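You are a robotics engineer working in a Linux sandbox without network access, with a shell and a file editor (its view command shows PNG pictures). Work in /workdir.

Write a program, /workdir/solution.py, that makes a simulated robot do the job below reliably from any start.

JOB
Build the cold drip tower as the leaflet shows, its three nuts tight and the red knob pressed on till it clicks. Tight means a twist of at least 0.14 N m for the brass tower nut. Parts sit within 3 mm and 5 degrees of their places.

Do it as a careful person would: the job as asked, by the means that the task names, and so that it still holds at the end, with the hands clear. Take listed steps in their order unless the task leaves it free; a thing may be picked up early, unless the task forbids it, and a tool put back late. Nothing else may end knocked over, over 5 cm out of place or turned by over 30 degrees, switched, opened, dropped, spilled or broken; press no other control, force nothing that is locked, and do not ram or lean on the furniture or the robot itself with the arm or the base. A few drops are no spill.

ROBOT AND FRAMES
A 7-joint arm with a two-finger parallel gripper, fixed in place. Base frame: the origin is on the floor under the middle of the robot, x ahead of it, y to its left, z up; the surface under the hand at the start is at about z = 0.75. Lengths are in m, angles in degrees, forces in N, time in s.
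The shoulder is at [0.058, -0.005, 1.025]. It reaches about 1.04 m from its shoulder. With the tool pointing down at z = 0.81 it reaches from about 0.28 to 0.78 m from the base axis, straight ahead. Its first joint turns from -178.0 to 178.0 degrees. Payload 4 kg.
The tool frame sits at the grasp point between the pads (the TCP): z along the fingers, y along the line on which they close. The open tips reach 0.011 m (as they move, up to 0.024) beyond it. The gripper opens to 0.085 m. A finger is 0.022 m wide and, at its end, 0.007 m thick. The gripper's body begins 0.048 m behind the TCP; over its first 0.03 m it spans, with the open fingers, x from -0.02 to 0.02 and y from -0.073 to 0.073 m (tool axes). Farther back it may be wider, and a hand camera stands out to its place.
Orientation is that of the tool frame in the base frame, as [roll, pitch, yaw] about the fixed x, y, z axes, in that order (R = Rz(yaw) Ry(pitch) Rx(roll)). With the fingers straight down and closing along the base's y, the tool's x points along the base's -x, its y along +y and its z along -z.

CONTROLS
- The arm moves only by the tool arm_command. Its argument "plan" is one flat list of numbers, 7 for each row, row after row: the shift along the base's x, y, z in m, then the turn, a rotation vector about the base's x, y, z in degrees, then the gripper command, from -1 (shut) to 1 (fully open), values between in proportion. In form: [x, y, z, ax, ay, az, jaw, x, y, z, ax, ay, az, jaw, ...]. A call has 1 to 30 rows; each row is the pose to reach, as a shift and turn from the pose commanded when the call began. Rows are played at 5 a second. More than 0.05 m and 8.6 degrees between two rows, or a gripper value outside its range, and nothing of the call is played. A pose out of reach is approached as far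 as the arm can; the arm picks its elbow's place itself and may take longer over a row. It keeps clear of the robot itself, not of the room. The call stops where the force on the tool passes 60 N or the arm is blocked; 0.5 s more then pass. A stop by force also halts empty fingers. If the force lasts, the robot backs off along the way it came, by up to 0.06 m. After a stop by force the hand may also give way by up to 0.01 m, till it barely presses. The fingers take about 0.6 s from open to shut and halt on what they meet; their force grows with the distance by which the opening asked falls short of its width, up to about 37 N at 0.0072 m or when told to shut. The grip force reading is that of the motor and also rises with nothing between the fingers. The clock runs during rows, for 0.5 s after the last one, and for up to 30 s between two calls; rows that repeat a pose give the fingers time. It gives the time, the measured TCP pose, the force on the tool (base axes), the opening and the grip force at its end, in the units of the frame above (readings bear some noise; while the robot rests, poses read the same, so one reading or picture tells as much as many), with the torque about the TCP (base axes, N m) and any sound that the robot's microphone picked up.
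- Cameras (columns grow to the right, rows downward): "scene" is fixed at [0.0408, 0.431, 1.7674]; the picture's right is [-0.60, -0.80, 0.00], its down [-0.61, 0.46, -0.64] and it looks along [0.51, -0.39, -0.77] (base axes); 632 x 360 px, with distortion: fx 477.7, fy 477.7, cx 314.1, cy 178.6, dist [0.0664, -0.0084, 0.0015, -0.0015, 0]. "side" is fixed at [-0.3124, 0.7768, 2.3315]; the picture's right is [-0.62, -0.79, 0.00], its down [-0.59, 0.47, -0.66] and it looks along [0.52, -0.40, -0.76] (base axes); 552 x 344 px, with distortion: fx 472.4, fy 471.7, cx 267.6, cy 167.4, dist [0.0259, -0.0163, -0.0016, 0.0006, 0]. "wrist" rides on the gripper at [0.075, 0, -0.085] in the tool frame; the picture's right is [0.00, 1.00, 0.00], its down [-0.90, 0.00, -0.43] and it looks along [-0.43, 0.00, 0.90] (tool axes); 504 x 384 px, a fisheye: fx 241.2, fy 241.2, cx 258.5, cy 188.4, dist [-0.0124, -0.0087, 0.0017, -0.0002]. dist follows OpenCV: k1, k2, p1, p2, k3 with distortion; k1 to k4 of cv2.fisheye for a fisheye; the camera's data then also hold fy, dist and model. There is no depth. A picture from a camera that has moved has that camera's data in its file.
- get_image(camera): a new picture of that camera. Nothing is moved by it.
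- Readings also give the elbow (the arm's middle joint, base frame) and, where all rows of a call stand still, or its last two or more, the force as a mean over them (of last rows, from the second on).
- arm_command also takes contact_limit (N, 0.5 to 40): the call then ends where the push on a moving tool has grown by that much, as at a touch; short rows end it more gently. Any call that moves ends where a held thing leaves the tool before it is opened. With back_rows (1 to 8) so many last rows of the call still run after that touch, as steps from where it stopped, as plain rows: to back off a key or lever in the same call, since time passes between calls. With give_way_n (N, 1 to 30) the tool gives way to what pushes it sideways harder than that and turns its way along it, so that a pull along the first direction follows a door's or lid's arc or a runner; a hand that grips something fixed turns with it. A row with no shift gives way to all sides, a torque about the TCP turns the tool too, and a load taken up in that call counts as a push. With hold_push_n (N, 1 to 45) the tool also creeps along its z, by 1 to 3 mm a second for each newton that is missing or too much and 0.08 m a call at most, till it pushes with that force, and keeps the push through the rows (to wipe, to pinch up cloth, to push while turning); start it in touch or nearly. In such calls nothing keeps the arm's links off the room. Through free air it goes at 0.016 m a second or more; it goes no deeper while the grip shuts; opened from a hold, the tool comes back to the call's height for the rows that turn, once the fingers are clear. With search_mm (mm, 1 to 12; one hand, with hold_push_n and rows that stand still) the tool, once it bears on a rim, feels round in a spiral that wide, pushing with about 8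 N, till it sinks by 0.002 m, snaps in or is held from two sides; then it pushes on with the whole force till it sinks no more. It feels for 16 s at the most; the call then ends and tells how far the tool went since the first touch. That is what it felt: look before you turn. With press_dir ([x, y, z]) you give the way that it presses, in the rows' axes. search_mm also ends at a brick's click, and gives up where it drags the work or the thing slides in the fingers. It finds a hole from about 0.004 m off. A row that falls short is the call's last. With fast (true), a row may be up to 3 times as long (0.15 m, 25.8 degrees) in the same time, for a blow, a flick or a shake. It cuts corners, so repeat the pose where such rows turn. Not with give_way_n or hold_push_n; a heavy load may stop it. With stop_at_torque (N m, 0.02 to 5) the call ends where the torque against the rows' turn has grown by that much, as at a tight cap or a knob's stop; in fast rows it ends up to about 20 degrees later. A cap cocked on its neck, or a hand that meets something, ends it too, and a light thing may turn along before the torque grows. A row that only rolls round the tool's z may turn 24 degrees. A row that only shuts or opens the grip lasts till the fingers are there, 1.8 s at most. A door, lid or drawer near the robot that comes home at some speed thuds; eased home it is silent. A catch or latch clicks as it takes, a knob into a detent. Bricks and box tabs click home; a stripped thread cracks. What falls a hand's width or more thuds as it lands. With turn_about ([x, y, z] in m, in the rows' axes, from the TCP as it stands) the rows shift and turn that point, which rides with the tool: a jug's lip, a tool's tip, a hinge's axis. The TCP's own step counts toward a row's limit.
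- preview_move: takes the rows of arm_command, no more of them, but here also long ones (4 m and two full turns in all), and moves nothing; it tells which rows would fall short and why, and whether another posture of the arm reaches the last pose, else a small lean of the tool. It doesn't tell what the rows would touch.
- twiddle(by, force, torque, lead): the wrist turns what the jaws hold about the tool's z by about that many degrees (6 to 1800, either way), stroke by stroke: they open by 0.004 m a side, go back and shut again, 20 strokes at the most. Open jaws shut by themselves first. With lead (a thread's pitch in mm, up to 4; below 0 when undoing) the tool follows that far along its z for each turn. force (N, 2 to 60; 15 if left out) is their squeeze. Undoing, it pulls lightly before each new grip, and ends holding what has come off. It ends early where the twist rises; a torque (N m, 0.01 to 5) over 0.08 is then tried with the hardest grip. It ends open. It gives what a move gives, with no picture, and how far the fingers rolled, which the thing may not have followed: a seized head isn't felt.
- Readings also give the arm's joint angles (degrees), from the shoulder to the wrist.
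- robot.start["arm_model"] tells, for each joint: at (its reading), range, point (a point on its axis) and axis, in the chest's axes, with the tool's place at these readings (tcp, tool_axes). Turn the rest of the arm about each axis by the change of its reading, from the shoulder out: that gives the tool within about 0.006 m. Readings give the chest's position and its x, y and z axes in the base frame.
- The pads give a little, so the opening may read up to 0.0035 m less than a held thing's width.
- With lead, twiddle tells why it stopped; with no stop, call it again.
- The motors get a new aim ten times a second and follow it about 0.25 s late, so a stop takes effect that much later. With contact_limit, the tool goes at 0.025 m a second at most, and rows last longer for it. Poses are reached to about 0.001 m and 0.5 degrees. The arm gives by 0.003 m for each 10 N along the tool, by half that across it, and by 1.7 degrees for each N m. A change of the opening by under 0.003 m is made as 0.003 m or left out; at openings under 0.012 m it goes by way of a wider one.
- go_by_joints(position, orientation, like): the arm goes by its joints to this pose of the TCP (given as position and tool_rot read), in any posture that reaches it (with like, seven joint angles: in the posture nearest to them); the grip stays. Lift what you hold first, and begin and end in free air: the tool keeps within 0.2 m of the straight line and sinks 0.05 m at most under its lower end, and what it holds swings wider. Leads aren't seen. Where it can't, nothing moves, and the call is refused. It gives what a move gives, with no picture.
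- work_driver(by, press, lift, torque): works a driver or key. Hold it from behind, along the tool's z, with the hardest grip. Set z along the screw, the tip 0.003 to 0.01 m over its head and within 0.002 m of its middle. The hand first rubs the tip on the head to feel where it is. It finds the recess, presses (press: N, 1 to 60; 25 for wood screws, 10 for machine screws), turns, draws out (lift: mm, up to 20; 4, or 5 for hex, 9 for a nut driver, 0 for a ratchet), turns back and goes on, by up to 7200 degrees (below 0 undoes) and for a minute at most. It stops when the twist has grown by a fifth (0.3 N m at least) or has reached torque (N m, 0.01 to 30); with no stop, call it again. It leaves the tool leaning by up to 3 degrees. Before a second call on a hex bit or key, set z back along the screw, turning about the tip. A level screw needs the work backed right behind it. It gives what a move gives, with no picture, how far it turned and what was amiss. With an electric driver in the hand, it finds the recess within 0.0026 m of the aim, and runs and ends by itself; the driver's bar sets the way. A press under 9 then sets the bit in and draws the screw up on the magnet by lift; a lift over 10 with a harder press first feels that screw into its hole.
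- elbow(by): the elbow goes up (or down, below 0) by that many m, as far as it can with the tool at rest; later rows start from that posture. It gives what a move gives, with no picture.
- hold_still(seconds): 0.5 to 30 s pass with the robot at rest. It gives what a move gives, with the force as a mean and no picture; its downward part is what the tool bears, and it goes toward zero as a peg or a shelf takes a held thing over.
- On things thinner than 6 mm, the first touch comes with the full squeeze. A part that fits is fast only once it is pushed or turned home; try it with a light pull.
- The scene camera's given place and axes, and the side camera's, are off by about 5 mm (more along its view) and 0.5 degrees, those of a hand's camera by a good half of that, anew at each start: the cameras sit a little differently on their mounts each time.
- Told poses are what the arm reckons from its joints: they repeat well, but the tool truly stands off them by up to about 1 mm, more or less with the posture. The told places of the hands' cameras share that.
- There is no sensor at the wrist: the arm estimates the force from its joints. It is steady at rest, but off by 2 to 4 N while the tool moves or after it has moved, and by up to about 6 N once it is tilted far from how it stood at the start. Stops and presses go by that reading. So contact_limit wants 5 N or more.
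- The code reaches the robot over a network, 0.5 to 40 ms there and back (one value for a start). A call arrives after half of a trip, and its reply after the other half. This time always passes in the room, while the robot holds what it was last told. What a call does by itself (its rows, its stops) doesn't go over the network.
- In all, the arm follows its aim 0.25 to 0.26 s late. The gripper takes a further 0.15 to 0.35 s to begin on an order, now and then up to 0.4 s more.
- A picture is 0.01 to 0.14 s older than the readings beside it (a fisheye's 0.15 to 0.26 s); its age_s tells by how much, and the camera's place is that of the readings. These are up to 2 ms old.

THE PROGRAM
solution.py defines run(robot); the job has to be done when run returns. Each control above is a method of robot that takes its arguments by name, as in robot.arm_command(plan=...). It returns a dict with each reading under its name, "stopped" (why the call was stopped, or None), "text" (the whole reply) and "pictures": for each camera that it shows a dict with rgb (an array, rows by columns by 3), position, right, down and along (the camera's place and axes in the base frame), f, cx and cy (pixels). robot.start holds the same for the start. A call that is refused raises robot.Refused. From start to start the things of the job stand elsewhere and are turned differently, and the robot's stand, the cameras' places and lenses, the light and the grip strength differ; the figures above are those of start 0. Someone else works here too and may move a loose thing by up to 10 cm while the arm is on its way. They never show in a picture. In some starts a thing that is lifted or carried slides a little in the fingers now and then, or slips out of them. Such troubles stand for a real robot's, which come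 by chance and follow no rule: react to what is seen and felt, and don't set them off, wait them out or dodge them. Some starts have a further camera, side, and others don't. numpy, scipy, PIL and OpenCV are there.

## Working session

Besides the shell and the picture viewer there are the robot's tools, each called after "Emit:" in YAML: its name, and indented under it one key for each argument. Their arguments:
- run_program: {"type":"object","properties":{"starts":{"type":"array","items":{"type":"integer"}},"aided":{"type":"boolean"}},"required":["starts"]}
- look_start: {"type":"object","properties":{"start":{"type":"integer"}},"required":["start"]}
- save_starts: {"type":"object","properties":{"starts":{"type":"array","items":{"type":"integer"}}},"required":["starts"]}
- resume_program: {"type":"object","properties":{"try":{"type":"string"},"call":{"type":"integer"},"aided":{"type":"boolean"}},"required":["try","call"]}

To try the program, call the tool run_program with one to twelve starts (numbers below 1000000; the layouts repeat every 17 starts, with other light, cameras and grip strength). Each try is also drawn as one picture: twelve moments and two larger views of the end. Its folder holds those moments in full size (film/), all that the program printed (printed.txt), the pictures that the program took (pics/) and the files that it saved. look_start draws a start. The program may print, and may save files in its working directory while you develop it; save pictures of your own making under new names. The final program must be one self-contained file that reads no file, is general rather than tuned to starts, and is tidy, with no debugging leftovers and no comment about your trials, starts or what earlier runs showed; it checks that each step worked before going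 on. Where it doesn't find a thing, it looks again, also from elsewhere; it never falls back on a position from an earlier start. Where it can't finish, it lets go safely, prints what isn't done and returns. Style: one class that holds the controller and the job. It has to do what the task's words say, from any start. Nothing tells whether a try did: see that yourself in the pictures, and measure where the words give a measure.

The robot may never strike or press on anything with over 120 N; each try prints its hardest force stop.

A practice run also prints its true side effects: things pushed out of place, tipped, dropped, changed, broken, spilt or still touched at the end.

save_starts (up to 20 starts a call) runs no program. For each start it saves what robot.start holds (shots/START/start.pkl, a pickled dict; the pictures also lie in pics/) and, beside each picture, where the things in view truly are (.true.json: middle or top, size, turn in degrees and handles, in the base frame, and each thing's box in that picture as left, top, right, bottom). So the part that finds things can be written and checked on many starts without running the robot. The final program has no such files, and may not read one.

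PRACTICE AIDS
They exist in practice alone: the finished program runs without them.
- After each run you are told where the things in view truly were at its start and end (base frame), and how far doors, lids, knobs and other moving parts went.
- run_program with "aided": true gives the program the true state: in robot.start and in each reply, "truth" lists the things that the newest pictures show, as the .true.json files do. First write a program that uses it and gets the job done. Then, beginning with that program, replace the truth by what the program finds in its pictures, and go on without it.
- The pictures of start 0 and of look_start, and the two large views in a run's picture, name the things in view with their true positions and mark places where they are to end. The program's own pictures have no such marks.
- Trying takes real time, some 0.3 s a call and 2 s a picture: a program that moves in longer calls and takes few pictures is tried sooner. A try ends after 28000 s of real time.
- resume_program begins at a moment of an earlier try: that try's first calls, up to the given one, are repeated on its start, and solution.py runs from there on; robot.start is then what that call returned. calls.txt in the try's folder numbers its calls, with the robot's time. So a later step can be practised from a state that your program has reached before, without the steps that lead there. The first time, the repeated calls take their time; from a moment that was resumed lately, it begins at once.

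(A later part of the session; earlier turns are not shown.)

```bash
cd /workdir && cat src/30_eye.py src/35_survey.py
```

```text
    # ------------------------------------------------------------------ seeing

    def look(self):
        """A wrist picture with its camera; its mask is 0 on the hand, 1 on its load and 2 elsewhere."""
        self.rest()
        picture = self.robot.get_image(camera="wrist")["pictures"]["wrist"]
        view = remounted(Record(
            image=cv2.GaussianBlur(np.asarray(picture["rgb"], np.float32), (0, 0), 0.6), R=axes_of(picture),
            eye=np.array(picture["position"]), f=np.array([picture["f"], picture["fy"]]),
            centre=np.array([picture["cx"], picture["cy"]]), dist=list(picture["dist"])), self.mount)
        view.mask = np.zeros(view.image.shape[:2], np.uint8)
        cv2.circle(view.mask, view.centre.astype(int).tolist(), int(1.02 * view.f[0]), 2, -1)
        for value, spheres in ((1, self.load_shape()), (0, hand_shape(self.width))):
            rays = spheres[:, :3] @ self.R.T + self.p - view.eye
            ahead = rays @ view.R[:, 2] > 0.02
            sizes = spheres[:, 3] / np.linalg.norm(rays, axis=1) * view.f[0] + 3
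            for pixel, size in zip(project(view, view.eye + rays)[ahead], sizes[ahead]):
                cv2.circle(view.mask, pixel.round().astype(int).tolist(), int(size), value, -1)
        view.mask[:3] = 0
        view.field = edge_field(view.image, view.mask > 0)
        return view

    def overview(self):
        """The picture of the fixed camera, in logarithms."""
        picture = self.robot.get_image(camera="scene")["pictures"]["scene"]
        return np.log(cv2.GaussianBlur(np.asarray(picture["rgb"], np.float32), (0, 0), 0.8) + 12)

    def in_sight(self, view, points, pixels, group):
        """Which points of a group are hidden neither by the hand nor by anything opaque."""
        if group[0] is self.held:
            return lookup(view.mask, pixels[None], cv2.INTER_NEAREST)[0] > 0
        columns = self.columns([thing for thing in self.things if thing.kind.glass or tilt_of(thing) > 3])
        rays, offsets = (view.eye - points)[:, None], columns[:, :2] - points[:, None, :2]
        below_top = np.minimum((columns[:, 3] - 2.5 * MM - points[:, 2:]) / np.maximum(rays[..., 2], MM), 1)
        nearest = np.minimum(np.maximum((offsets * rays[..., :2]).sum(2) / (span(rays) ** 2 + 1e-9), 0), below_top)
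        hidden = (below_top > 0) & (span(offsets - nearest[..., None] * rays[..., :2]) < columns[:, 2] - 1.5 * MM)
        return (lookup(view.mask, pixels[None], cv2.INTER_NEAREST)[0] == 2) & ~hidden.any(1)

    def outline_of(self, group):
        return turned(self.traced, self.held.R) if group[0] is self.held else joint_outline(group)

    def agreement(self, group, views, motions=np.zeros((1, 6))):
        """How well the group's outline, after each motion, runs along edges in the views: 1 at best."""
        outline, total, count = self.outline_of(group), np.zeros(len(motions)), np.zeros(len(motions))
        for view in views:
            points, pixels, _, facing = trace(view, outline, group[0].p[None], np.eye(3)[None])
            seen = facing[0] & self.in_sight(view, points[0], pixels[0], group) | (np.abs(motions[:, 3:]).max() > 30)
            for batch in np.array_split(np.arange(len(motions)), len(motions) // 100 + 1) if seen.any() else ():
                poses = group[0].p + motions[batch, :3], turn(motions[batch, 3:])
                _, pixels, normals, facing = trace(view, outline[seen], *poses)
                facing &= lookup(view.mask, pixels, cv2.INTER_NEAREST) > (group[0] is not self.held)
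                (cos, sin), (u, v) = np.moveaxis(lookup(view.field, pixels), 2, 0), np.moveaxis(normals, 2, 0)
                total[batch] += (facing * (cos * (u * u - v * v) + sin * 2 * u * v)).sum(1)
                count[batch] += facing.sum(1)
        return total / (count + 6)

    def search(self, group, views, *ranges):
        """Moves the group to the best place on a grid; each range is a largest motion and a number of steps."""
        shares = np.array(list(itertools.product(*[np.arange(-steps, steps + 1) / steps for _, steps in ranges])))
        motions = shares @ np.array([motion for motion, _ in ranges])
        merit = self.agreement(group, views, motions) - 0.02 * np.linalg.norm(shares, axis=1)
        displace(group, motions[merit.argmax()])

    def fit(self, groups, views, freedom, reaches=(2.5, 1.5, 1.25), calibrate=False):
        """Moves each group till its outline lies on the edges in the views; can also move the camera's mount.

        The rows of freedom are the motions that a group may have, each as large as is likely."""
        n, trials = len(freedom), np.vstack([np.zeros(6), freedom / 100])
        moved = np.zeros(n * len(groups) + 6)
        for reach in reaches:
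            slopes, gaps, weights = [np.zeros((0, len(moved)))], [[]], [[]]
            for (i, group), view in itertools.product(enumerate(groups), views):
                poses = group[0].p + trials[:, :3], turn(trials[:, 3:])
                points, pixels, normals, facing = trace(view, self.outline_of(group), *poses)
                seen = facing[0] & self.in_sight(view, points[0], pixels[0], group)
                if not seen.any():
                    continue
                points, pixels, normals = points[0, seen], pixels[:, seen], normals[0, seen]
                slope = np.zeros((len(points), len(moved)))
                slope[:, n * i:n * i + n] = 100 * ((pixels[1:] - pixels[0]) * normals).sum(2).T
                for k, change in enumerate(MOUNT_DOUBT / 100 if calibrate else ()):
                    slope[:, k - 6] = 100 * ((project(remounted(view, change), points) - pixels[0]) * normals).sum(1)
                gap, weight = nearest_edges(view, pixels[0], normals, reach)
                slopes.append(slope), gaps.append(gap), weights.append(weight)
            J, gap, weight, step = np.vstack(slopes), np.hstack(gaps), np.hstack(weights), 0 * moved
            for _ in range(6):
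                trusted = J.T * weight / (1 + ((gap - J @ step) / (0.3 * reach)) ** 2)
                step = np.linalg.solve(trusted @ J + np.eye(len(moved)), trusted @ gap - moved)
            moved += step
            for i, group in enumerate(groups):
                displace(group, step[n * i:n * i + n] @ freedom)
            if calibrate:
                self.mount = self.mount + step[-6:] @ MOUNT_DOUBT
                views[:] = [remounted(view, step[-6:] @ MOUNT_DOUBT) for view in views]

    def from_above(self, views, z):
        """Each view redrawn on the map at this height: the map's window, the picture, and where it is valid."""
        for view in views:
            column, row = ((view.eye - MAP[0, 0])[:2] / CELL).astype(int)
            half = int(1.35 * (view.eye[2] - z) / CELL)
            window = np.s_[max(row - half, 0):row + half, max(column - half, 0):column + half]
            pixels = project(view, MAP[window] + UP * z)
            mask = cv2.erode(lookup(view.mask, pixels, cv2.INTER_NEAREST), np.ones((3, 3)))
            slant = span(MAP[window] - view.eye) / (view.eye[2] - z)
            yield window, lookup(view.image, pixels), np.float32((mask == 2) * np.clip(1.4 - slant, 0, 1))

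    def edges_at(self, views, z):
        """The edges that the views would show on the map if all lay at this height."""
        sums = np.zeros((*MAP.shape[:2], 3), np.float32)
        for window, image, weight in self.from_above(views, z):
            sums[window] += np.dstack([edge_field(image, weight > 0) * weight[..., None], weight])
        return sums[..., :2] / (sums[..., 2:] + 0.3)

    def ring_map(self, kind, views, levels, foot):
        """For each cell of the map, how well the kind's circles would run along edges if it stood there this high."""
        maps = []
        for radius, height in kind.rings:
            step = round((foot + height) / (3 * MM))
            if step not in levels:
                levels[step] = self.edges_at(views, step * 3 * MM)
            maps.append(match_ring(levels[step], radius))
        return np.mean(maps, 0)

    def peaks(self, likely, count, apart):
        """The cells at which a map is highest, each some way off the others."""
        for _ in range(count):
            cell = np.unravel_index(likely.argmax(), likely.shape)
            self.paint(likely, [(*MAP[cell][:2], 0, 0)], apart, -1)
            yield cell

    def tint(self, thing, views):
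        """Brightness, redness and yellowness of a thing's face, as logarithms against the table round it."""
        face = thing.p + thing.kind.face[:, :3] @ thing.R.T
        rings = [at_height(thing.p, TABLE) + (thing.kind.radius + margin) * level(np.arange(0, 360, 10))
                 for margin in (0.012, 0.06)]
        tints = []
        for view in views:
            shades = []
            for points, enough in zip((face, *rings), (0.5, 0.5, 0.15)):
                pixels = project(view, points)
                seen = self.in_sight(view, points, pixels, [thing])
                if seen.mean() > enough and (shades or points is face):
                    shades.append(np.median(np.log(lookup(view.image, pixels[None])[0, seen] + 12) @ OPPONENTS, 0))
            if len(shades) > 1 and span(thing.p - view.eye) < view.eye[2] - TABLE:
                tints.append(shades[0] - shades[1])
        without_glare = sorted(tints, key=lambda tint: tint[0])[:len(tints) // 2 + 1]
        return np.median(without_glare, 0) if tints else np.zeros(3)

    def map_table(self, views):
        """Finds the bare table by its colour, and from it the top's extent and the room that the arm has."""
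        layers = [(window, np.log(cv2.blur(image, (3, 3)) + 12) @ np.float32([[-1, 1], [2, -1], [-1, 0]]), weight)
                  for window, image, weight in self.from_above(views, TABLE)]
        near_base = span(MAP - self.base.p) < 0.25
        usual = np.median(np.vstack([hues[near_base[window] & (weight > 0.3)] for window, hues, weight in layers]), 0)
        votes = np.zeros(MAP.shape[:2])
        for window, hues, weight in layers:
            green, red = np.moveaxis(hues - usual, 2, 0)
            votes[window] += weight * np.where((green > -0.1) & (red < 0.22), 1, -0.6)
        self.bare = cv2.medianBlur(np.uint8(votes > 0), 5)
        self.paint(self.bare, self.columns(), 0.012)
        outlines, _ = cv2.findContours(cv2.morphologyEx(self.bare, cv2.MORPH_OPEN, np.ones((7, 7))), cv2.RETR_EXTERNAL,
                                       cv2.CHAIN_APPROX_SIMPLE)
        top = cv2.drawContours(0 * self.bare, [max(outlines, key=cv2.contourArea)], 0, 1, -1)
        self.top = cv2.morphologyEx(top, cv2.MORPH_CLOSE, cv2.getStructuringElement(cv2.MORPH_ELLIPSE, (61, 61)))
        ways, distances = level(np.arange(0, 360, 0.25)), np.arange(0.2, 1.3, CELL)
        on_top = lookup(self.top, cell_of(self.shoulder + ways[:, None] * distances[:, None]), cv2.INTER_NEAREST) > 0
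        beyond = np.maximum.accumulate(on_top, 1) & ~on_top & (distances > ARM_ROOM)
        ends = np.where(beyond.any(1), distances[beyond.argmax(1)], ARM_ROOM)
        room = cv2.fillPoly(0 * top, [cell_of(self.shoulder + ways * ends[:, None]).round().astype(np.int32)], 1)
        self.room = cv2.distanceTransform(room, cv2.DIST_L2, 5) * CELL

    @staticmethod
    def paint(cells, columns, margin, value=1):
        """Marks on a map the ground that these columns take up."""
        for x, y, radius, _ in columns:
            centre = cell_of(np.array([x, y])).round().astype(int).tolist()
            cv2.circle(cells, centre, int((radius + margin) / CELL), value, -1)

    def merit(self, thing, views):
        """How much a thing looks like its kind, by its edges and its tint; a stray need only show enough of its hue."""
        kind, merit = thing.kind, self.agreement([thing], views)[0] - self.distrust(thing)
        if kind.tint is None:
            return merit
        tint, hue = self.tint(thing, views), np.array(kind.tint[1:])
        if thing.stray:
            return merit - 0.4 * np.clip((0.6 * hue - tint[1:]) @ hue / max(hue @ hue, 0.09), 0, 1)
        return merit - 1.5 * np.maximum(np.abs(tint - kind.tint) - kind.tint_spread, 0).sum()

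    @staticmethod
    def nearest(views, spot, count=8):
        return sorted(views, key=lambda view: span(view.eye - spot))[:count]

    def fitted(self, part, spot, views):
        """A part of this kind, fitted to the nearest views of a spot on the table."""
        thing = thing_at(part, at_height(spot, part.stands_at))
        near = self.nearest(views, spot)
        if part.three_armed:
            self.search([thing], near, ([0, 0, 0, 0, 0, 60], 60))
        self.fit([[thing]], near, ON_TABLE)
        thing.merit = self.merit(thing, near)
        return thing

    def distrust(self, thing):
        """What counts against a find at a place where the hand has come for such a part in vain."""
        return 0.15 * sum(decoy.kind is thing.kind and span(decoy.p - thing.p) < 0.015 for decoy in self.decoys)

    def find(self, parts, views, levels, where):
        """Adds as many parts of these kinds as are missing and show, from the places where their rings stand out."""
        found = []
        for part in filter(self.missing, parts):
            likely = self.ring_map(part, views, levels, part.stands_at) * where
            self.paint(likely, self.columns(), 0.7 * part.solids[0, 2], -1)
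            cells = self.peaks(likely, sum(other.count for other in parts) + 7, max(part.radius, 0.02))
            found += [self.fitted(part, MAP[cell], views) for cell in cells]
        for thing in sorted(found, key=lambda thing: -thing.merit):
            columns = self.columns()
            apart = np.all(span(columns[:, :2] - thing.p[:2]) > columns[:, 2] + 0.5 * thing.kind.solids[0, 2])
            if apart and thing.merit > thing.kind.least_merit and self.missing(thing.kind):
                self.things.append(thing)

    def align(self, group, views, reach=5 * MM):
        """Fits a group that stands within this reach of where it was; tells how well it fits."""
        steps = 5 if reach <= 5 * MM else int(reach / 1.5 / MM)
        ranges = [([reach, 0, 0, 0, 0, 0], steps), ([0, reach, 0, 0, 0, 0], steps)]
        if group[0].kind.three_armed:
            ranges.append(([0, 0, 0, 0, 0, 0.6 * reach / MM], steps // 2))
        self.search(group, views, *ranges)
        self.fit([group], views, ON_TABLE)
        return self.agreement(group, views)[0]

    def note_grip(self):
        self.grip = Record(p=(self.p - self.held.p) @ self.held.R, R=self.held.R.T @ self.R, cost=0)

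    def trace_load(self, view):
        """Notes the edges of the part that has just been gripped, exactly where they show."""
        part = self.held
        outline = joint_outline([part])
        points, pixels, normals, facing = (v[0] for v in trace(view, outline, part.p[None], np.eye(3)[None]))
        gap, weight = nearest_edges(view, pixels, normals, 1.5)
        side = 0.1 * MM * unit(np.cross(outline[:, 3:6], points - view.eye))
        points = points + side * (gap / ((project(view, points + side) - pixels) * normals).sum(1))[:, None]
        clear = facing & (weight > 0.3) & self.in_sight(view, points, pixels, [part])
        self.traced = np.hstack([(points - part.p) @ part.R, outline[:, 3:6] @ part.R, 0 * outline[:, 6:]])[clear]

    def find_in_hand(self, view):
        """Measures how the held part sits in the fingers, where it may have slid or turned."""
        part, (x, y, z) = self.held, self.R.T
        pads = self.p + z * (tip_reach(self.width) - part.kind.grip_depth / 2)

        def swing(axis, degrees):
            return np.r_[np.cross(axis * np.radians(degrees), part.p - pads), axis * degrees]

        across, down = np.r_[np.cross(y, part.R[:, 2]) * MM, 0, 0, 0], np.r_[-part.R[:, 2] * MM, 0, 0, 0]
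        yaws = range(-8, 9) if part.kind.three_armed else [0]
        slips = np.array(list(itertools.product(np.arange(-1, 13, 0.5), yaws)))
        motions = np.vstack([slips @ [down, swing(UP, 1)], np.outer(np.arange(-2.5, 2.6, 0.25), across)])
        merit = self.agreement([part], [view], motions)
        if merit.max() > merit[:len(slips)][np.abs(slips).max(1) <= 1].max() + 0.065:
            displace([part], motions[merit.argmax()])
        freedom = [0.3 * across, 0.5 * down, np.r_[0.2 * MM * y, 0, 0, 0], swing(y, 0.5)]
        freedom += [swing(UP, 1), swing(x, 0.3)] * part.kind.three_armed
        self.fit([[part]], [view], np.array(freedom))
        self.note_grip()

    # ------------------------------------------------------------------ finding the parts

    def loose(self, part):
        return [thing for thing in self.things if thing.kind is part and not thing.placed]

    def tower(self):
        return [thing for thing in self.things if thing.placed]

    def forget(self, lost):
        self.things = [thing for thing in self.things if thing is not lost]

    def tour(self, poses):
        """Views from those of these poses (place, heading, lean) that the arm can take, higher up if need be."""
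        views = []
        for p, heading, lean in poses:
            q, usable = self.inverse(p + np.outer([0, 0.05, 0.1, 0.15], UP), aim(np.full(4, heading), lean))
            usable &= self.clearance(q, self.load_shape(), self.columns()) > 0.03
            if usable.any():
                self.travel(q[usable.argmax()])
                views.append(self.look())
                self.overviews.append(self.overview())
        return views

    def arc(self, distance, headings, lean):
        """Views of the table from places at this distance from the robot."""
        places = at_height(self.shoulder, 1.08) + distance * level(headings)
        return self.tour([(p, heading, lean) for p, heading in zip(places, headings)])

    def missing(self, part):
        return part.count - sum(thing.kind is part for thing in self.things)

    def find_tower(self, views):
        """Finds the base, near its last place or anywhere else; whatever has been built on it goes with it."""
        others, tower, self.things = self.things, self.tower(), []
        self.find([BASE], views, {}, 1)
        found, self.things = self.things, others
        if not tower:
            if not found:
                raise RuntimeError("the base is not to be seen")
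            self.things = tower = found
            self.base, self.base.placed = found[0], True
        best = -1, None, None
        for guess in [Record(**vars(self.base)), *found]:
            self.put_tower(guess.p, guess.R)
            near = self.nearest(views, guess.p, 3)
            best = max(best, (self.align(tower, near, 10 * MM), self.base.p, self.base.R), key=lambda entry: entry[0])
        self.put_tower(*best[1:])
        if best[0] < LEAST_MERIT / 2:
            raise RuntimeError("the tower is not to be seen")

    def put_tower(self, p, R):
        displace(self.tower(), np.r_[p - self.base.p, 0, 0, wrap(bearing(R[:, 0]) - bearing(self.base.R[:, 0]), 120)])

    def views_of_tower(self):
        heading = bearing(self.base.p - self.shoulder)
        over = at_height(self.base.p - 0.12 * level(heading), self.tower_top() + 0.07)
        return self.tour([(over + side * level(heading + 90), heading, 10) for side in (-0.1, 0, 0.1)])

    def views_round(self, spot, height):
        """Close, slanting views of a spot from three sides; one that is far off is seen from the near side only."""
        ahead, over = bearing(spot - self.shoulder), at_height(spot, TABLE + height + 0.07)
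        views = self.tour([(over + 0.03 * level(ahead + side), ahead + side, 0) for side in (-110, 0, 110)])
        aslant = [(over - 0.15 * level(ahead + side), ahead + side, 35) for side in (-45, 45, 0)]
        return views + self.tour(aslant[:(0, 2, 2, 3)[3 - len(views)]])

    def find_rack(self, views):
        """Finds the rack by its six pillars, and by the needle at one of its ends."""
        spots = np.array([thing.p for thing in self.loose(PILLAR)])
        if len(spots) < PILLAR.count or span(spots - spots.mean(0)).max() > 0.065:
            raise RuntimeError("the rack is not to be seen")
        middle = spots.mean(0)
        ends = middle + np.outer([NEEDLE_SPOT, -NEEDLE_SPOT], np.linalg.svd(spots - middle)[2][0])
        needle = max((self.fitted(NEEDLE, end, views) for end in ends), key=lambda thing: thing.merit)
        self.rack = thing_at(RACK, at_height(middle, TABLE), turn(UP * bearing(needle.p - middle)))

    def follow_rack(self, views):
        """Finds the rack again near its last place, since a part that falls on it may shift it."""
        near, headings = self.nearest(views, self.rack.p, 4), bearing(self.rack.R[:, 0]) + np.arange(-30, 31, 1.5)
        found = self.sweep(RACK, self.rack.p, near, TABLE, 0, headings)
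        if self.agreement([found], near)[0] > CLOSE_MERIT:
            self.rack.p, self.rack.R = found.p, found.R

    def holder(self):
        return self.rack.p + NEEDLE_SPOT * self.rack.R[:, 0]

    def survey(self):
        """Looks over the whole table, from other places each time, and finds all that is not in the tower yet."""
        offset, lean = (0, 12, -10, 6, -14)[self.surveys % 5], (25, 15, 30)[self.surveys % 3]
        self.surveys, self.overviews = self.surveys + 1, []
        self.set_jaws(FULL_WIDTH)
        views, levels, fresh = self.arc(0.37, np.arange(-105, 76, 30) + offset, lean), {}, not self.first
        self.find_tower(views)
        self.fit([self.tower()], views, ON_TABLE, (6, 4, 3, 2, 1.5), calibrate=fresh)
        self.map_table(views)
        views += self.arc(0.51, bearing(self.base.p - self.shoulder) + np.arange(60, -61, -20) + offset, lean)
        self.things = [thing for thing in self.things if thing.placed or thing.stray]
        self.fit([self.tower()], views, ON_TABLE, (6, 4, 3, 2, 1.5), calibrate=fresh)
        self.map_table(views)
        if self.rack:
            self.follow_rack(views)
        self.find([PILLAR], views, levels, span(MAP - self.rack.p) < 0.08 if self.rack else self.top)
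        if not self.rack:
            self.find_rack(views)
            views += self.views_round(self.rack.p, 0.09)
        if self.missing(NEEDLE):
            needle = self.fitted(NEEDLE, self.holder(), views)
            if needle.merit > NEEDLE.least_merit:
                self.things.append(needle)
        self.things.append(self.rack)
        for parts in LOOKALIKES:
            self.find(parts, views, levels, self.top)
        apart = [[thing] for thing in self.things if not thing.placed and thing is not self.rack]
        self.fit([self.tower(), *apart], views, ON_TABLE, (3, 2, 1.5, 1.25), calibrate=fresh)
        self.map_table(views)
        overview = np.median(self.overviews, 0)
        if fresh:
            self.first = Record(views=views, overview=overview, bare=self.bare & self.top, things=[])
        else:
            self.find_fallen(overview)
        self.first.things += [Record(**vars(thing)) for thing in self.things if not thing.stray]
        self.paint(self.first.bare, self.columns(), 0.012)
```

```bash
cd /workdir && cat src/36_fallen.py src/40_plan.py
```

```text
    # ------------------------------------------------------------------ finding what has fallen

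    def changed_places(self, overview):
        """Where the fixed camera's picture differs most from all that it showed before the mishap."""
        change = np.min([np.linalg.norm(overview - other, axis=2) for other in (self.first.overview, *self.before)], 0)
        camera = self.robot.start["pictures"]["scene"]
        rays = (MAP + UP * (TABLE + 0.01) - camera["position"]) @ axes_of(camera)
        flat = rays[..., :2] / rays[..., 2:]
        flat *= 1 + camera["dist"][0] * span(flat)[..., None] ** 2
        pixels = flat * camera["f"] + (camera["cx"], camera["cy"])
        likely = cv2.GaussianBlur(lookup(np.float32(np.minimum(change, 0.4)), pixels), (0, 0), 4) * self.top
        likely *= (likely > LEAST_CHANGE) & (self.first.bare > 0)
        if self.upset:
            likely *= np.clip(1.2 - span(MAP - self.upset.p) / FALL_RANGE, 0.3, 1)
        self.paint(likely, self.columns([self.base, self.rack]), 0, 0)
        self.paint(likely, [(*self.base.p[:2], 0, 0)], 0.04, 0)
        return [MAP[cell] for cell in self.peaks(likely.copy(), 5, 0.05) if likely[cell] > 0]

    def sweep(self, part, spot, views, floor, tilt, headings=None):
        """A part that rests at this tilt on this floor, in the place near a spot and with the heading that fit best."""
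        size = int((np.hypot(part.radius, part.height / 2) + 0.012) / MM)
        if headings is None:
            headings = np.arange(0, 360 if 0 < tilt < 180 else 120 if part.three_armed else 1, 250 // size)
        things = [resting(part, spot, floor, tilt, heading) for heading in headings]
        middle, outline = middle_of(things[0]), own_outline(things[0])
        p, R = np.array([thing.p for thing in things]), np.array([thing.R for thing in things])
        steps = np.arange(-size - SWEEP_REACH, size + SWEEP_REACH + 1) * MM
        plane = middle + np.stack(np.meshgrid(steps, steps, [0.0]), -1)[:, :, 0]
        total, count = np.zeros((len(things), 2 * SWEEP_REACH + 1, 2 * SWEEP_REACH + 1)), np.full(len(things), 6)
        for view in views:
            pixels = project(view, plane)
            field = edge_field(lookup(view.image, pixels), lookup(view.mask, pixels, cv2.INTER_NEAREST) == 2)
            points, _, _, facing = trace(view, outline, p, R)
            rays = np.array([points, points + 0.1 * MM * outline[:, 3:6] @ np.swapaxes(R, 1, 2)]) - view.eye
            here, ahead = view.eye - middle + rays * (middle - view.eye)[2] / rays[..., 2:]
            cells = np.clip(np.round(here / MM).astype(int) + size, 0, 2 * size)
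            waves = level(2 * bearing(ahead - here) + 180)[..., :2] * facing[..., None]
            for i in range(len(things)):
                figure = np.zeros((2 * size + 1, 2 * size + 1, 2), np.float32)
                np.add.at(figure, (cells[i, :, 1], cells[i, :, 0]), waves[i])
                total[i] += cv2.matchTemplate(field, cv2.GaussianBlur(figure, (0, 0), 0.7), cv2.TM_CCORR)
            count += facing.sum(1)
        best, row, column = np.unravel_index((total / count[:, None, None]).argmax(), total.shape)
        things[best].p += np.array([column - SWEEP_REACH, row - SWEEP_REACH, 0]) * MM
        self.fit([[things[best]]], views, ON_TABLE)
        return things[best]

    def leaning(self, thing, views):
        """The same thing fitted at any height and slant, by ever finer trials of chance about its middle."""
        thing, chance = Record(**vars(thing)), np.random.default_rng(0)
        for scale in np.geomspace(3, 0.3, 6):
            motions = np.vstack([np.zeros(6), chance.normal(0, scale, (200, 6)) @ ANY_WAY])
            motions[:, :3] -= np.cross(np.radians(motions[:, 3:]), middle_of(thing) - thing.p)
            displace([thing], motions[self.agreement([thing], views, motions).argmax()])
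        self.fit([[thing]], views, ANY_WAY)
        thing.p = thing.p + UP * max(TABLE - floor_of(thing), 0)
        return thing

    def has_strayed(self, thing):
        """Whether no part of this kind stood at its place at first."""
        return not any(first.kind is thing.kind and span(first.p - middle_of(thing)) < 8 * MM for first in self.first.things)

    def is_foreign(self, thing):
        """Whether it is at a place that something other than a part of the tower has taken up from the first."""
        return not lookup(self.first.bare, cell_of(middle_of(thing))[None, None], cv2.INTER_NEAREST).item()

    def readings(self, part, spot, views):
        """Each way in which a part may rest near a spot, on the table, the rack or the base, with its merit.

        It counts against a reading if it runs along edges that were there from the first and are not the part's own."""
        floors = [TABLE] + [TABLE + thing.kind.solids[0, 3] for thing in (self.rack, self.base)
                            if span(thing.p - spot) < thing.kind.radius + SWEEP_REACH * MM]
        columns, found = self.columns(), []
        for floor, tilt in itertools.product(floors, (0, *part.tilts)):
            flat = self.sweep(part, spot, views, floor, tilt)
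            touches = any(np.any(span(columns - own) < columns[:, 2] + own[2]) for own in columns_of(flat))
            if touches or floor == TABLE:
                found.append((flat, -UPTURNED_ALLOWANCE * (tilt == 180)))
            if touches:
                found.append((self.leaning(flat, views), LEANING_DOUBT))
        for thing, doubt in found:
            x, y, z = middle_of(thing)
            if self.has_strayed(thing):
                doubt += 1.5 * max(self.agreement([thing], self.nearest(self.first.views, spot))[0] - 0.2, 0)
            thing.merit = self.merit(thing, views) - doubt
            inside = (span(columns[:, :2] - (x, y)) < columns[:, 2]) & (z < columns[:, 3] + 2 * MM)
            if not inside.any() and not self.is_foreign(thing):
                yield thing

    def look_for(self, parts, spot):
        """Looks closely at a spot for any of these parts; a sure find is noted, and an unsure one is returned."""
        views = self.views_round(spot, max(part.height for part in parts))
        for view in views:
            for pixel in project(view, self.rack.p + RACK.outline[:, :3] @ self.rack.R.T):
                cv2.circle(view.mask, pixel.round().astype(int).tolist(), 2, 1, -1)
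        found = [thing for part in parts for thing in self.readings(part, spot, views)] if len(views) > 1 else []
        found = [thing for thing in found if thing.merit > max(
            thing.kind.least_merit, FALLEN_MERIT - 0.1 * (tilt_of(thing) < 2))]
        found = sorted(found, key=lambda thing: -thing.merit)[:1]
        self.things += [thing for thing in found if thing.merit > SURE_MERIT]
        return [thing for thing in found if thing.merit <= SURE_MERIT]

    def look_again(self, thing):
        self.forget(thing)
        return [] if self.is_foreign(thing) else self.look_for([thing.kind], middle_of(thing))

    def find_fallen(self, overview):
        """Looks again at the stray parts, then for those that are missing wherever the table has changed.

        A part that was dropped and seems to stand again may yet turn out to lie."""
        doubtful = [thing for thing in self.things if thing.stray and not thing.placed]
        if self.upset and self.upset.kind in ON_THE_TABLE and self.upset.kind.tilts:
            doubtful += [thing for thing in self.loose(self.upset.kind) if not thing.stray and self.has_strayed(thing)]
        unsure = sum(map(self.look_again, doubtful), [])
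        spots = self.changed_places(overview)
        if self.upset:
            spots.insert(2, middle_of(self.upset))
        for spot in spots:
            wanted = list(filter(self.missing, [PILLAR, NEEDLE, *ON_THE_TABLE]))
            if wanted:
                unsure += self.look_for(wanted, spot)
        for thing in sorted(unsure, key=lambda thing: -thing.merit):
            if self.missing(thing.kind) and all(span(middle_of(thing) - middle_of(other)) > 0.015 for other in self.things):
                self.things.append(thing)
        if self.upset and self.missing(self.upset.kind):
            raise RuntimeError("the %s that fell is not to be seen" % self.upset.kind.name)
        self.upset = None

    # ------------------------------------------------------------------ choosing grips and places

    def tower_top(self):
        return max(columns_of(thing)[:, 3].max() for thing in self.tower())

    def seat_of(self, task):
        """Where the task's part is to end as the tower stands now, and how high over that it clears the tower."""
        support = max((thing for thing in self.tower() if thing.kind is task.on), key=lambda thing: thing.p[2])
        p = support.p if task.rod is None else self.base.p + self.base.R @ self.rods[task.rod]
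        return place(at_height(p, task.seat), self.base.R, self.tower_top() + 0.012 - task.seat, task.entry, support,
                     [support] * (task.kind is FILTER))

    @staticmethod
    def spot_for(part, p, R, slack=0.0):
        """A place for a part on the table or in the rack."""
        if part.stands_at > TABLE and p[2] > TABLE + 5 * MM and R[2, 2] > 0.99:
            return place(p, R, 0.055, p[2] + 0.028)
        return place(p, R, part.height - part.grip_height + 0.04, slack=slack)

    def stations(self, part, spot, grips, spare, columns, watched=False):
        """For each grip, the best turn of the hand about a part at this spot, for a way straight down to it.

        For a part that is watched, nothing should stand between it and the camera."""
        turns = spot.R @ turn(np.outer(part.turns, UP))
        p = np.vstack([spot.p + UP * spot.slack + turns @ grip.p for grip in grips])
        R = np.vstack([turns @ grip.R for grip in grips])
        low, usable = self.inverse(p, R)
        high, agility = low, self.agility(low)
        for height in np.linspace(0, spot.rise, int(spot.rise / 0.06) + 2)[1:]:
            high, good = self.inverse(p + UP * height, R, high)
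            usable, agility = usable & good, np.minimum(agility, self.agility(high))
        gap = np.where(usable & (agility > 0.7 * LEAST_AGILITY), 0.012, -1.0)
        for width in (min(part.width + spare, FULL_WIDTH), part.width):
            free = gap > -0.005
            if free.any():
                gap[free] = np.minimum(gap[free], self.clearance(low[free], hand_shape(width), columns, True))
        merit, free, liked = gap.copy(), gap > LEAST_GAP, 0
        if watched and free.any():
            blind = self.clearance(low[free], SIGHT_LINE, columns) < 0
            merit[free] -= 0.8 * blind * (gap[free] - LEAST_GAP)
            liked = (0, 0, 45, -45)[self.surveys % 4]
        sideways = np.abs(wrap(bearing(R[:, :, 1]) + 90 - bearing(p - self.shoulder) - liked))
        merit -= 0.02 * MM * sideways + 0.2 * np.maximum(1.6 * LEAST_AGILITY - agility, 0)
        best = merit.reshape(len(grips), -1).argmax(1) + len(turns) * np.arange(len(grips))
        return [Record(p=p[i], R=R[i], q=high[i], rise=spot.rise, gap=gap[i], merit=merit[i], grip=grip)
                for i, grip in zip(best, grips)]

    def choose(self, things, grips, goal):
        """The thing and the hand's station over it that leave most room both there and at the goal, or None."""
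        part, choices, columns = things[0].kind, [], self.columns(goal.around + things * (len(things) == 1))
        ends = [end for end in self.stations(part, goal, grips, PLACE_SPARE, columns) if end.gap > LEAST_GAP] if grips else []
        for thing in things if ends else ():
            starts = self.stations(part, self.spot_for(part, thing.p, thing.R), [end.grip for end in ends], PICK_SPARE,
                                   self.columns([thing]), watched=True)
            choices += [(min(start.merit, end.merit) + 0.2 * (start.merit + end.merit) - end.grip.cost, thing, start)
                        for start, end in zip(starts, ends) if start.gap > LEAST_GAP]
        return max(choices, key=lambda choice: choice[0])[1:] if choices else None

    def choose_move(self, thing, spot):
        """As choose, for a move to a spot on the table; a part that lies is taken from the side, a pillar by either end."""
        if not lies(thing):
            return self.choose([thing], grips_for(thing.kind, (0, 15, 30, 45, 60)), spot)
        choice = self.choose([thing], grips_from_side(thing, spot), spot)
        if choice or thing.kind is not PILLAR:
            return choice
        thing.p, thing.R = thing.p + thing.R[:, 2] * PILLAR.height, thing.R * [1, -1, -1]
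        return self.choose([thing], grips_from_side(thing, spot), spot)

    def space(self, columns):
        """For each cell of the map, how far the table is bare around it."""
        bare = self.bare & self.top
        self.paint(bare, columns, 0, 0)
        return cv2.distanceTransform(bare, cv2.DIST_L2, 5) * CELL

    def spots_for(self, thing, keep_clear):
        """Places for a part where the table is bare and the hand has room all round, the best first.

        The needle stands only in its holder. A part that lies may have to be laid down handier before it is stood up."""
        part, columns = thing.kind, self.columns([thing])
        columns[:, 2] += 0.25 * (columns[:, 3] - TABLE)
        merit = np.minimum(self.space([*columns, *keep_clear]) - part.radius, 0.06 + 0.04 * lies(thing))
        merit -= 0.4 * np.maximum(np.abs(span(MAP - self.shoulder) - 0.5) - 0.08, 0) + 0.01 * span(MAP - thing.p)
        spot = at_height(MAP[np.unravel_index(merit.argmax(), merit.shape)], TABLE)
        ahead = bearing(spot - self.shoulder)
        R = turn(UP * (bearing(thing.R[:, 0]) + ahead - bearing(thing.p - self.shoulder)))
        poses = [thing_at(part, at_height(self.holder(), part.stands_at) if part is NEEDLE else spot, R)]
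        if lies(thing):
            poses += [resting(part, spot, TABLE, tilt, ahead + side)
                      for tilt in sorted({part.halfway, max(part.tilts)}) for side in (180, 130, -130, 90, -90)]
        return [self.spot_for(part, pose.p, pose.R, 4 * MM * lies(thing)) for pose in poses]

    def way_left(self, space):
        """For each cell of the map, how far the base would have to go from there to stand near enough."""
        free = np.uint8(space > BASE.radius + 0.02)
        reached, left = free * (span(MAP - self.shoulder) < BASE_DISTANCE), np.zeros(free.shape, np.float32)
        for _ in range(40):
            left += 5 * CELL * (1 - reached)
            reached = cv2.dilate(reached, cv2.getStructuringElement(cv2.MORPH_ELLIPSE, (11, 11))) & free
        return left

    def hauls(self):
        """Straight drags by one of its rods that bring the base nearer, the best first."""
        space, found = self.space(columns_of(self.rack)), []
        left, lengths = self.way_left(space), np.arange(0.02, 0.25, 0.005)
        for rod, veer in itertools.product(bearing(self.base.R[:, 0]) + THIRDS, range(-60, 61, 10)):
            path = self.base.p + np.outer(lengths, level(rod + veer))
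            width = BASE.radius + 0.008 + 0.3 * lengths * abs(np.sin(np.radians(veer)))
            blocked = np.maximum.accumulate(lookup(space, cell_of(path)[None])[0] < width)
            cost = lengths + 5 * lookup(left, cell_of(path)[None])[0] + 2 * blocked
            lane = np.c_[path[:, :2], width, 0 * width][:cost.argmin() + 1]
            in_way = [thing for thing in self.things if thing.kind in ON_THE_TABLE and any(
                np.any(span(lane - column) < lane[:, 2] + column[2]) for column in columns_of(thing))]
            if cost.min() < 2:
                found.append(Record(rod=self.base.p + ROD_CIRCLE * level(rod), shift=path[cost.argmin()] - self.base.p,
                                    in_way=in_way, lane=lane + [0, 0, 0.04, 0],
                                    cost=cost.min() + 0.05 * len(in_way) + 0.5 * MM * abs(veer)))
        return sorted(found, key=lambda haul: haul.cost)

    def station_for_haul(self, haul):
        """Where to grip the rod so that the hand is free all the way, while the base swings in behind it."""
        others, own = self.columns([self.base, *haul.in_way]), columns_of(self.base)
        own = own[span(own - [*haul.rod[:2], 0, 0]) > MM]
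        columns = [others - [*haul.shift[:2] * share, 0, 0] for share in np.linspace(0, 1, 6)]
        for angle in np.linspace(0, wrap(bearing(haul.shift) - bearing(haul.rod - self.base.p)), 4):
            columns.append(np.c_[(own[:, :2] - haul.rod[:2]) @ turn(UP * angle)[:2, :2].T + haul.rod[:2], own[:, 2:]])
        grips, R = grips_for(ROD, (60, 68, 55)), turn(UP * bearing(haul.shift))
        starts = self.stations(ROD, place(haul.rod, R, 0.23), grips, ROD_SPARE, np.vstack(columns))
        ends = self.stations(ROD, place(haul.rod + haul.shift, R, 0.23), grips, ROD_SPARE, [])
        for start, end in zip(starts, ends):
            start.gap, start.merit = min(start.gap, end.gap), min(start.merit, end.merit)
        return max(starts, key=lambda station: station.merit - station.grip.cost)
```

```bash
cd /workdir && cat src/50_job.py
```

```text
    # ------------------------------------------------------------------ handling parts

    def pick(self, thing, station):
        """Takes a part, after looking from close by that it is still there."""
        part, grip = thing.kind, station.grip
        thing.home = self.spot_for(part, thing.p, thing.R)
        thing.R = station.R @ grip.R.T
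        self.set_jaws(part.width + PICK_SPARE)
        self.travel(station.q)
        self.move(station.p + UP * station.rise, station.R)
        before = [self.overviews[-1], self.overview()]
        if self.align([thing], [self.look()]) < (LEAST_MERIT if lies(thing) else CLOSE_MERIT):
            self.decoys.append(thing)
            raise RuntimeError("the %s is not where it was seen" % part.name)
        p, R = thing.p + thing.R @ grip.p, thing.R @ grip.R
        self.move(p + UP * (station.rise - 0.01), R)
        self.upset = thing
        self.ease_to(p + UP * 4 * MM)
        if self.align([thing], [self.look()]) < LEAST_MERIT:
            raise RuntimeError("the %s is not between the fingers" % part.name)
        self.move(thing.p + thing.R @ grip.p, thing.R @ grip.R)
        if lies(thing):
            self.shift(-UP * 3 * MM, step=0.5 * MM, contact_limit=5)
        self.set_jaws(0)
        if abs(self.width - part.width) > 4.5 * MM:
            raise RuntimeError("the fingers did not close on the %s" % part.name)
        view = self.look()
        if part.three_armed:
            self.search([thing], [view], *SHELF_PLAY)
        self.fit([[thing]], [view], ON_TABLE / [2, 2, 1, 1, 1, 1])
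        thing.home.p, self.held, self.upset, self.before = thing.p, thing, None, before
        self.note_grip()
        self.trace_load(view)
        if not self.shift(UP * station.rise):
            raise RuntimeError("the %s could not be lifted" % part.name)

    def ease_to(self, p):
        """Goes to a place that should be free, slowly enough to stop at a touch."""
        if not any(self.move(p, step=5 * MM, contact_limit=10) for _ in range(2)):
            raise RuntimeError("the hand met something on its way")

    def line_up(self, goal, height, aside=np.zeros(3), yaw=0.0):
        """Brings the held part into the attitude of the goal and over it, with its foot at this height."""
        part = self.held
        R = squared(part.R, goal.R)
        if part.kind.three_armed:
            R = turn(UP * (wrap(bearing(goal.R[:, 0]) - bearing(R[:, 0]), 120) + yaw)) @ R
        self.line = goal.p + aside
        if not self.move(at_height(self.line, height) + R @ self.grip.p, R @ self.grip.R):
            raise RuntimeError("the %s could not be lined up" % part.kind.name)

    def carry(self, goal):
        """Takes the held part to where it hangs over the goal."""
        part = self.held.kind
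        station = self.stations(part, goal, [self.grip], PLACE_SPARE, self.columns(goal.around))[0]
        if station.gap < -MM:
            raise RuntimeError("the %s sits badly in the fingers" % part.name)
        self.travel(station.q)
        self.line_up(goal, goal.p[2] + goal.rise)

    def descend(self, goal, lowest):
        """Lowers the held part, edging towards its line, till it touches or is this low; slowly where it may touch."""
        part, rows = self.held, []
        z, off = part.p[2], (self.line - part.p)[:2]
        while z > lowest and len(rows) < 30:
            likely = z < goal.p[2] + 0.012 or -0.018 < z - goal.entry < 0.008 or goal.rise < 0.05
            z = max(z - (2 * MM if likely else 5 * MM), lowest)
            rows.append([*off * min(0.5, MM / (span(off) + 1e-9)), z - part.p[2], 0, 0, 0])
        if rows:
            self.play(rows, contact_limit=7)
            self.check_hold()

    def bear_down(self, **options):
        self.play([np.zeros(6)] * 4, hold_push_n=8, press_dir=[0, 0, -1], **options)
        self.check_hold()

    def coax(self, goal, seated):
        """Pushes on a part that bears short of its place, then feels for the hole; tells whether it sank."""
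        part, sunk = self.held, self.held.p[2] - 1.2 * MM
        self.bear_down()
        for _ in range(2):
            if part.p[2] > max(sunk, seated):
                self.bear_down(search_mm=4)
                self.line_up(goal, part.p[2] + MM, (part.p - goal.p) / 2)
        return part.p[2] < sunk

    def hop(self, goal):
        """Lifts a part that has caught on a rod and tries it at places round about; tells whether it sank."""
        stuck = self.held.p[2]
        on_tip = stuck > goal.entry - 4 * MM
        middle = (self.line if on_tip else self.held.p) - goal.p
        for count, offset in enumerate(HOPS if on_tip else 0.7 * HOPS[:12]):
            self.line_up(goal, stuck + 3 * MM, middle + offset, (0, 0.8, -0.8)[count % 3])
            self.descend(goal, stuck - 5 * MM)
            if stuck - 3 * MM < self.held.p[2] and abs(self.held.p[2] - stuck) > 0.7 * MM:
                self.descend(goal, stuck - 5 * MM)
            if self.held.p[2] < stuck - 3 * MM:
                return True
        self.line_up(goal, stuck + MM, middle)
        return False

    def sink(self, goal):
        """Lowers the held part to its place by touch; tells whether it got there."""
        part, seat, depth = self.held, goal.p[2], goal.entry - goal.p[2]
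        seated = seat + np.clip(depth / 4, MM, 3 * MM) if depth else np.inf
        self.descend(goal, goal.entry + 5 * MM)
        while part.p[2] > seat + MM:
            before = part.p[2]
            self.descend(goal, seat - 4 * MM)
            if part.p[2] > max(before - 1.5 * MM, seat + MM):
                on_rod = part.kind in (PILLAR, SHELF) and part.p[2] > seated
                if not (on_rod and self.hop(goal) or self.coax(goal, np.inf if on_rod else seated)):
                    break
        near_enough = seat + np.clip(depth / 3, 2 * MM, 5 * MM)
        if part.p[2] > near_enough:
            self.find_in_hand(self.look())
        return not depth or part.p[2] < near_enough and span(part.p - goal.p) < 7 * MM

    def check_hold(self):
        if self.width < self.held.kind.width - 5 * MM:
            raise RuntimeError("the %s has left the fingers" % self.held.kind.name)

    def let_go(self, goal):
        """Opens the fingers a little and draws them up and clear."""
        part, self.held = self.held, None
        part.p, part.R = goal.p, squared(part.R, goal.R)
        self.set_jaws(part.kind.width + PLACE_SPARE + MM)
        clear = max(goal.p[2] + goal.rise, part.p[2] + part.kind.height + 0.02)
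        if not self.shift(UP * (clear + tip_reach(self.width) + 0.005 - self.p[2]), step=0.015):
            raise RuntimeError("the hand could not leave the %s" % part.kind.name)
        return part

    def put_down(self, spot):
        self.carry(spot)
        self.find_in_hand(self.look())
        self.line_up(spot, spot.p[2] + spot.rise - 4 * MM)
        if not self.sink(spot):
            raise RuntimeError("the %s could not be put down" % self.held.kind.name)
        thing = self.let_go(spot)
        if self.align([thing], [self.look()]) < LEAST_MERIT:
            self.upset = thing
            raise RuntimeError("the %s does not stand where it was put" % thing.kind.name)

    def restage(self, thing, keep_clear=()):
        """Moves a part to a free spot within easy reach; tells whether the hand could get at it."""
        for spot in self.spots_for(thing, keep_clear):
            choice = self.choose_move(thing, spot)
            if choice:
                self.pick(*choice)
                self.put_down(spot)
                return True
        return False

    # ------------------------------------------------------------------ the job

    def rod_distances(self):
        return span(self.base.p + ROD_CIRCLE * level(THIRDS) @ self.base.R.T - self.shoulder)

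    def draw_base_in(self):
        """Drags the base a stretch nearer, unless the hand can already stand upright over each of its rods."""
        if self.rod_distances().max() < FARTHEST_ROD:
            self.rods = ROD_CIRCLE * level(THIRDS[np.argsort(-self.rod_distances())])
            return
        haul = next((haul for haul in self.hauls() if self.station_for_haul(haul).gap > 4 * MM), None)
        if not haul or self.drags >= 8:
            raise RuntimeError("the base stands too far off")
        if not all(self.restage(thing, haul.lane) for thing in haul.in_way):
            raise RuntimeError("the way for the base cannot be cleared")
        self.drags += 1
        self.drag(haul, self.station_for_haul(haul))

    def drag(self, haul, station):
        """Drags the base by a rod, and looks where it ended."""
        self.set_jaws(ROD.width + ROD_SPARE)
        self.travel(station.q)
        self.move(station.p + UP * station.rise, station.R)
        if self.agreement([self.base], [self.look()])[0] < LEAST_MERIT / 2:
            raise RuntimeError("the base is no longer where it was seen")
        self.ease_to(station.p)
        self.set_jaws(0)
        if self.width < ROD.width / 3:
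            raise RuntimeError("the fingers did not close on the rod")
        try:
            self.shift(haul.shift, step=5 * MM, contact_limit=40)
        finally:
            way = at_height(self.p - station.p, 0)
            veer = wrap(bearing(haul.shift) - bearing(haul.rod - self.base.p))
            swing = turn(UP * veer * (1 - np.exp(-span(way) / 0.12)))
            self.put_tower(haul.rod + way + swing @ (self.base.p - haul.rod), swing @ self.base.R)
        self.set_jaws(ROD.width + ROD_SPARE)
        self.shift(UP * station.rise, step=0.015)
        self.find_tower(self.views_of_tower())

    def stand_up(self, part):
        """Stands up the parts of this kind that lie, and looks that they have not ended on their heads."""
        for _ in range(5):
            thing = next(filter(lies, self.loose(part)), None)
            if not thing:
                break
            if not self.restage(thing):
                self.decoys.append(thing)
                break
            if 180 in part.tilts:
                self.things += self.look_again(thing)

    def fetch(self, task):
        """Takes a part for this step in a grip that suits its place in the tower."""
        self.stand_up(task.kind)
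        grips = grips_for(task.kind, task.leans, task.offsets)
        for _ in range(3):
            things = [thing for thing in self.loose(task.kind) if not lies(thing)]
            things = [thing for thing in things if thing.stray] or things
            if not things:
                raise RuntimeError("no %s is to be had" % task.kind.name)
            choice = self.choose(things, grips, self.seat_of(task))
            if choice:
                return self.pick(*choice)
            nearest = min(things, key=lambda thing: span(thing.p - self.shoulder))
            if not (task.kind in ON_THE_TABLE or nearest.stray) or not self.restage(nearest):
                break
        raise RuntimeError("there is no grip that gets the %s to its place" % task.kind.name)

    def look_down_on(self, spot):
        """A view of the tower from above, with nothing of the hand before it."""
        heading = bearing(spot - self.shoulder)
        views = self.tour([(at_height(spot - 0.06 * level(heading), self.tower_top() + 0.06), heading, 0)])
        return views[0] if views else self.look()

    def sight_tower(self, view, support):
        """Follows the tower, and the part in it that matters now, as far as they show past the hand's load."""
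        if self.agreement(self.tower(), [view])[0] < LEAST_MERIT / 2:
            raise RuntimeError("the tower is no longer where it was seen")
        self.fit([self.tower()], [view], ON_TABLE / 6, (1.5, 1.25))
        self.fit([[support]], [view], ON_TABLE / 12, (1.25,))

    def install(self, task):
        """Sets the held part into the tower; one that the tower holds fast is taken to be on."""
        self.carry(self.seat_of(task))
        for _ in range(3):
            view = self.look()
            self.sight_tower(view, self.seat_of(task).support)
            self.find_in_hand(view)
            goal = self.seat_of(task)
            self.line_up(goal, goal.p[2] + goal.rise - 3 * MM)
            self.sounds = ""
            if self.sink(goal) or not self.draw_out(goal):
                break
        else:
            raise RuntimeError("the %s does not go into its place" % task.kind.name)
        if task.kind is NUT:
            self.tighten()
            goal.p[2] = NUT_HOME
        if task.kind is KNOB:
            self.press_on()
            goal.p[2] = KNOB_HOME
        self.held.placed = True
        self.inspect(self.let_go(goal))

    def draw_out(self, goal):
        """Lifts the held part off the tower again; where it is held fast it is set back, and that is told."""
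        start = self.p
        if self.shift(UP * (goal.p[2] + goal.rise - self.held.p[2]), step=5 * MM, contact_limit=14):
            return True
        self.move(start, step=3 * MM, contact_limit=25)
        return False

    def inspect(self, part):
        """Looks that a part sits in its place, and notes how the tower stands now."""
        views = [self.look_down_on(self.base.p)]
        if self.align(self.tower(), views, 10 * MM) < 1.6 * LEAST_MERIT or self.align([part], views, 2 * MM) < CLOSE_MERIT:
            views = self.views_of_tower()
            self.find_tower(views)
            if self.align([part], views, 2 * MM) < LEAST_MERIT:
                self.forget(part)
                self.upset = part
                raise RuntimeError("the %s is not in its place" % part.kind.name)

    def tighten(self):
        """Runs the nut down its thread and pulls it tight; notes it if that fails."""
        rolled = 0
        for _ in range(6):
            self.take(self.robot.twiddle(by=1800, force=20, torque=NUT_TORQUE, lead=NUT_PITCH))
            rolled += self.now["fingers rolled"]
            if self.now["stopped"]:
                break
        self.jaw = 2 * self.width / FULL_WIDTH - 1
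        if "torque asked for" not in (self.now["stopped"] or ""):
            self.faults.append("a nut did not get tight")
        elif rolled < NUT_LEAST_TURN:
            self.faults.append("a nut got tight before it was down")

    def press_on(self):
        """Presses the knob harder and harder till it clicks."""
        for force in (15, 25, 35, 45):
            if "snap" not in self.sounds:
                self.play([np.zeros(6)] * 10, hold_push_n=force, press_dir=[0, 0, -1])
        if "snap" not in self.sounds:
            self.faults.append("the knob did not click")

    def rise_clear(self):
        """Lifts the hand and its load straight up over what stands right by it."""
        spheres, columns = self.load_shape(), self.columns()
        lowest = self.p[2] + (spheres[:, :3] @ self.R[2] - spheres[:, 3]).min()
        beside = span(columns[:, :2] - self.p[:2]) < columns[:, 2] + 0.05
        self.shift(UP * max(columns[beside, 3].max(initial=TABLE) + 0.015 - lowest, 0), step=0.012)

    def free_hand(self):
        """Gets the hand clear after a mishap, and puts back what it holds."""
        self.rest()
        if self.held and self.width < self.held.kind.width - 5 * MM:
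            self.forget(self.held)
            self.upset, self.held = self.held, None
        if not self.held and self.jaw < -0.99:
            self.set_jaws(self.width + PLACE_SPARE)
        self.rise_clear()
        if self.held:
            self.put_down(self.held.home)

    def give_up(self):
        """Leaves the hand empty and clear; what cannot be put back is lowered onto whatever is under it."""
        with contextlib.suppress(*self.mishaps):
            self.free_hand()
        if self.held:
            with contextlib.suppress(*self.mishaps):
                self.shift(UP * (TABLE - self.held.p[2]), step=5 * MM, contact_limit=8)
            with contextlib.suppress(*self.mishaps):
                self.let_go(self.spot_for(self.held.kind, self.held.p, self.held.R))

    def next_job(self):
        """Does the next thing that is to be done."""
        if not self.first:
            self.survey()
        elif self.rods is None:
            self.draw_base_in()
        else:
            task = STEPS[len(self.tower()) - 1]
            self.fetch(task)
            self.install(task)

    def work(self):
        """Goes through the leaflet; after a mishap it looks again and tries anew."""
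        failures = 0
        while len(self.tower()) <= len(STEPS) and failures < 9:
            try:
                if failures:
                    self.free_hand()
                    self.survey()
                self.next_job()
                failures = 0
            except self.mishaps as mishap:
                print("Mishap:", mishap)
                failures += 1
        if failures:
            self.give_up()
        self.faults += ["the %s is not in" % task.kind.name for task in STEPS[max(len(self.tower()) - 1, 0):]]
        print("Not done: " + "; ".join(self.faults) if self.faults else "The tower is built.")


def run(robot):
    TowerBuilder(robot).work()
```

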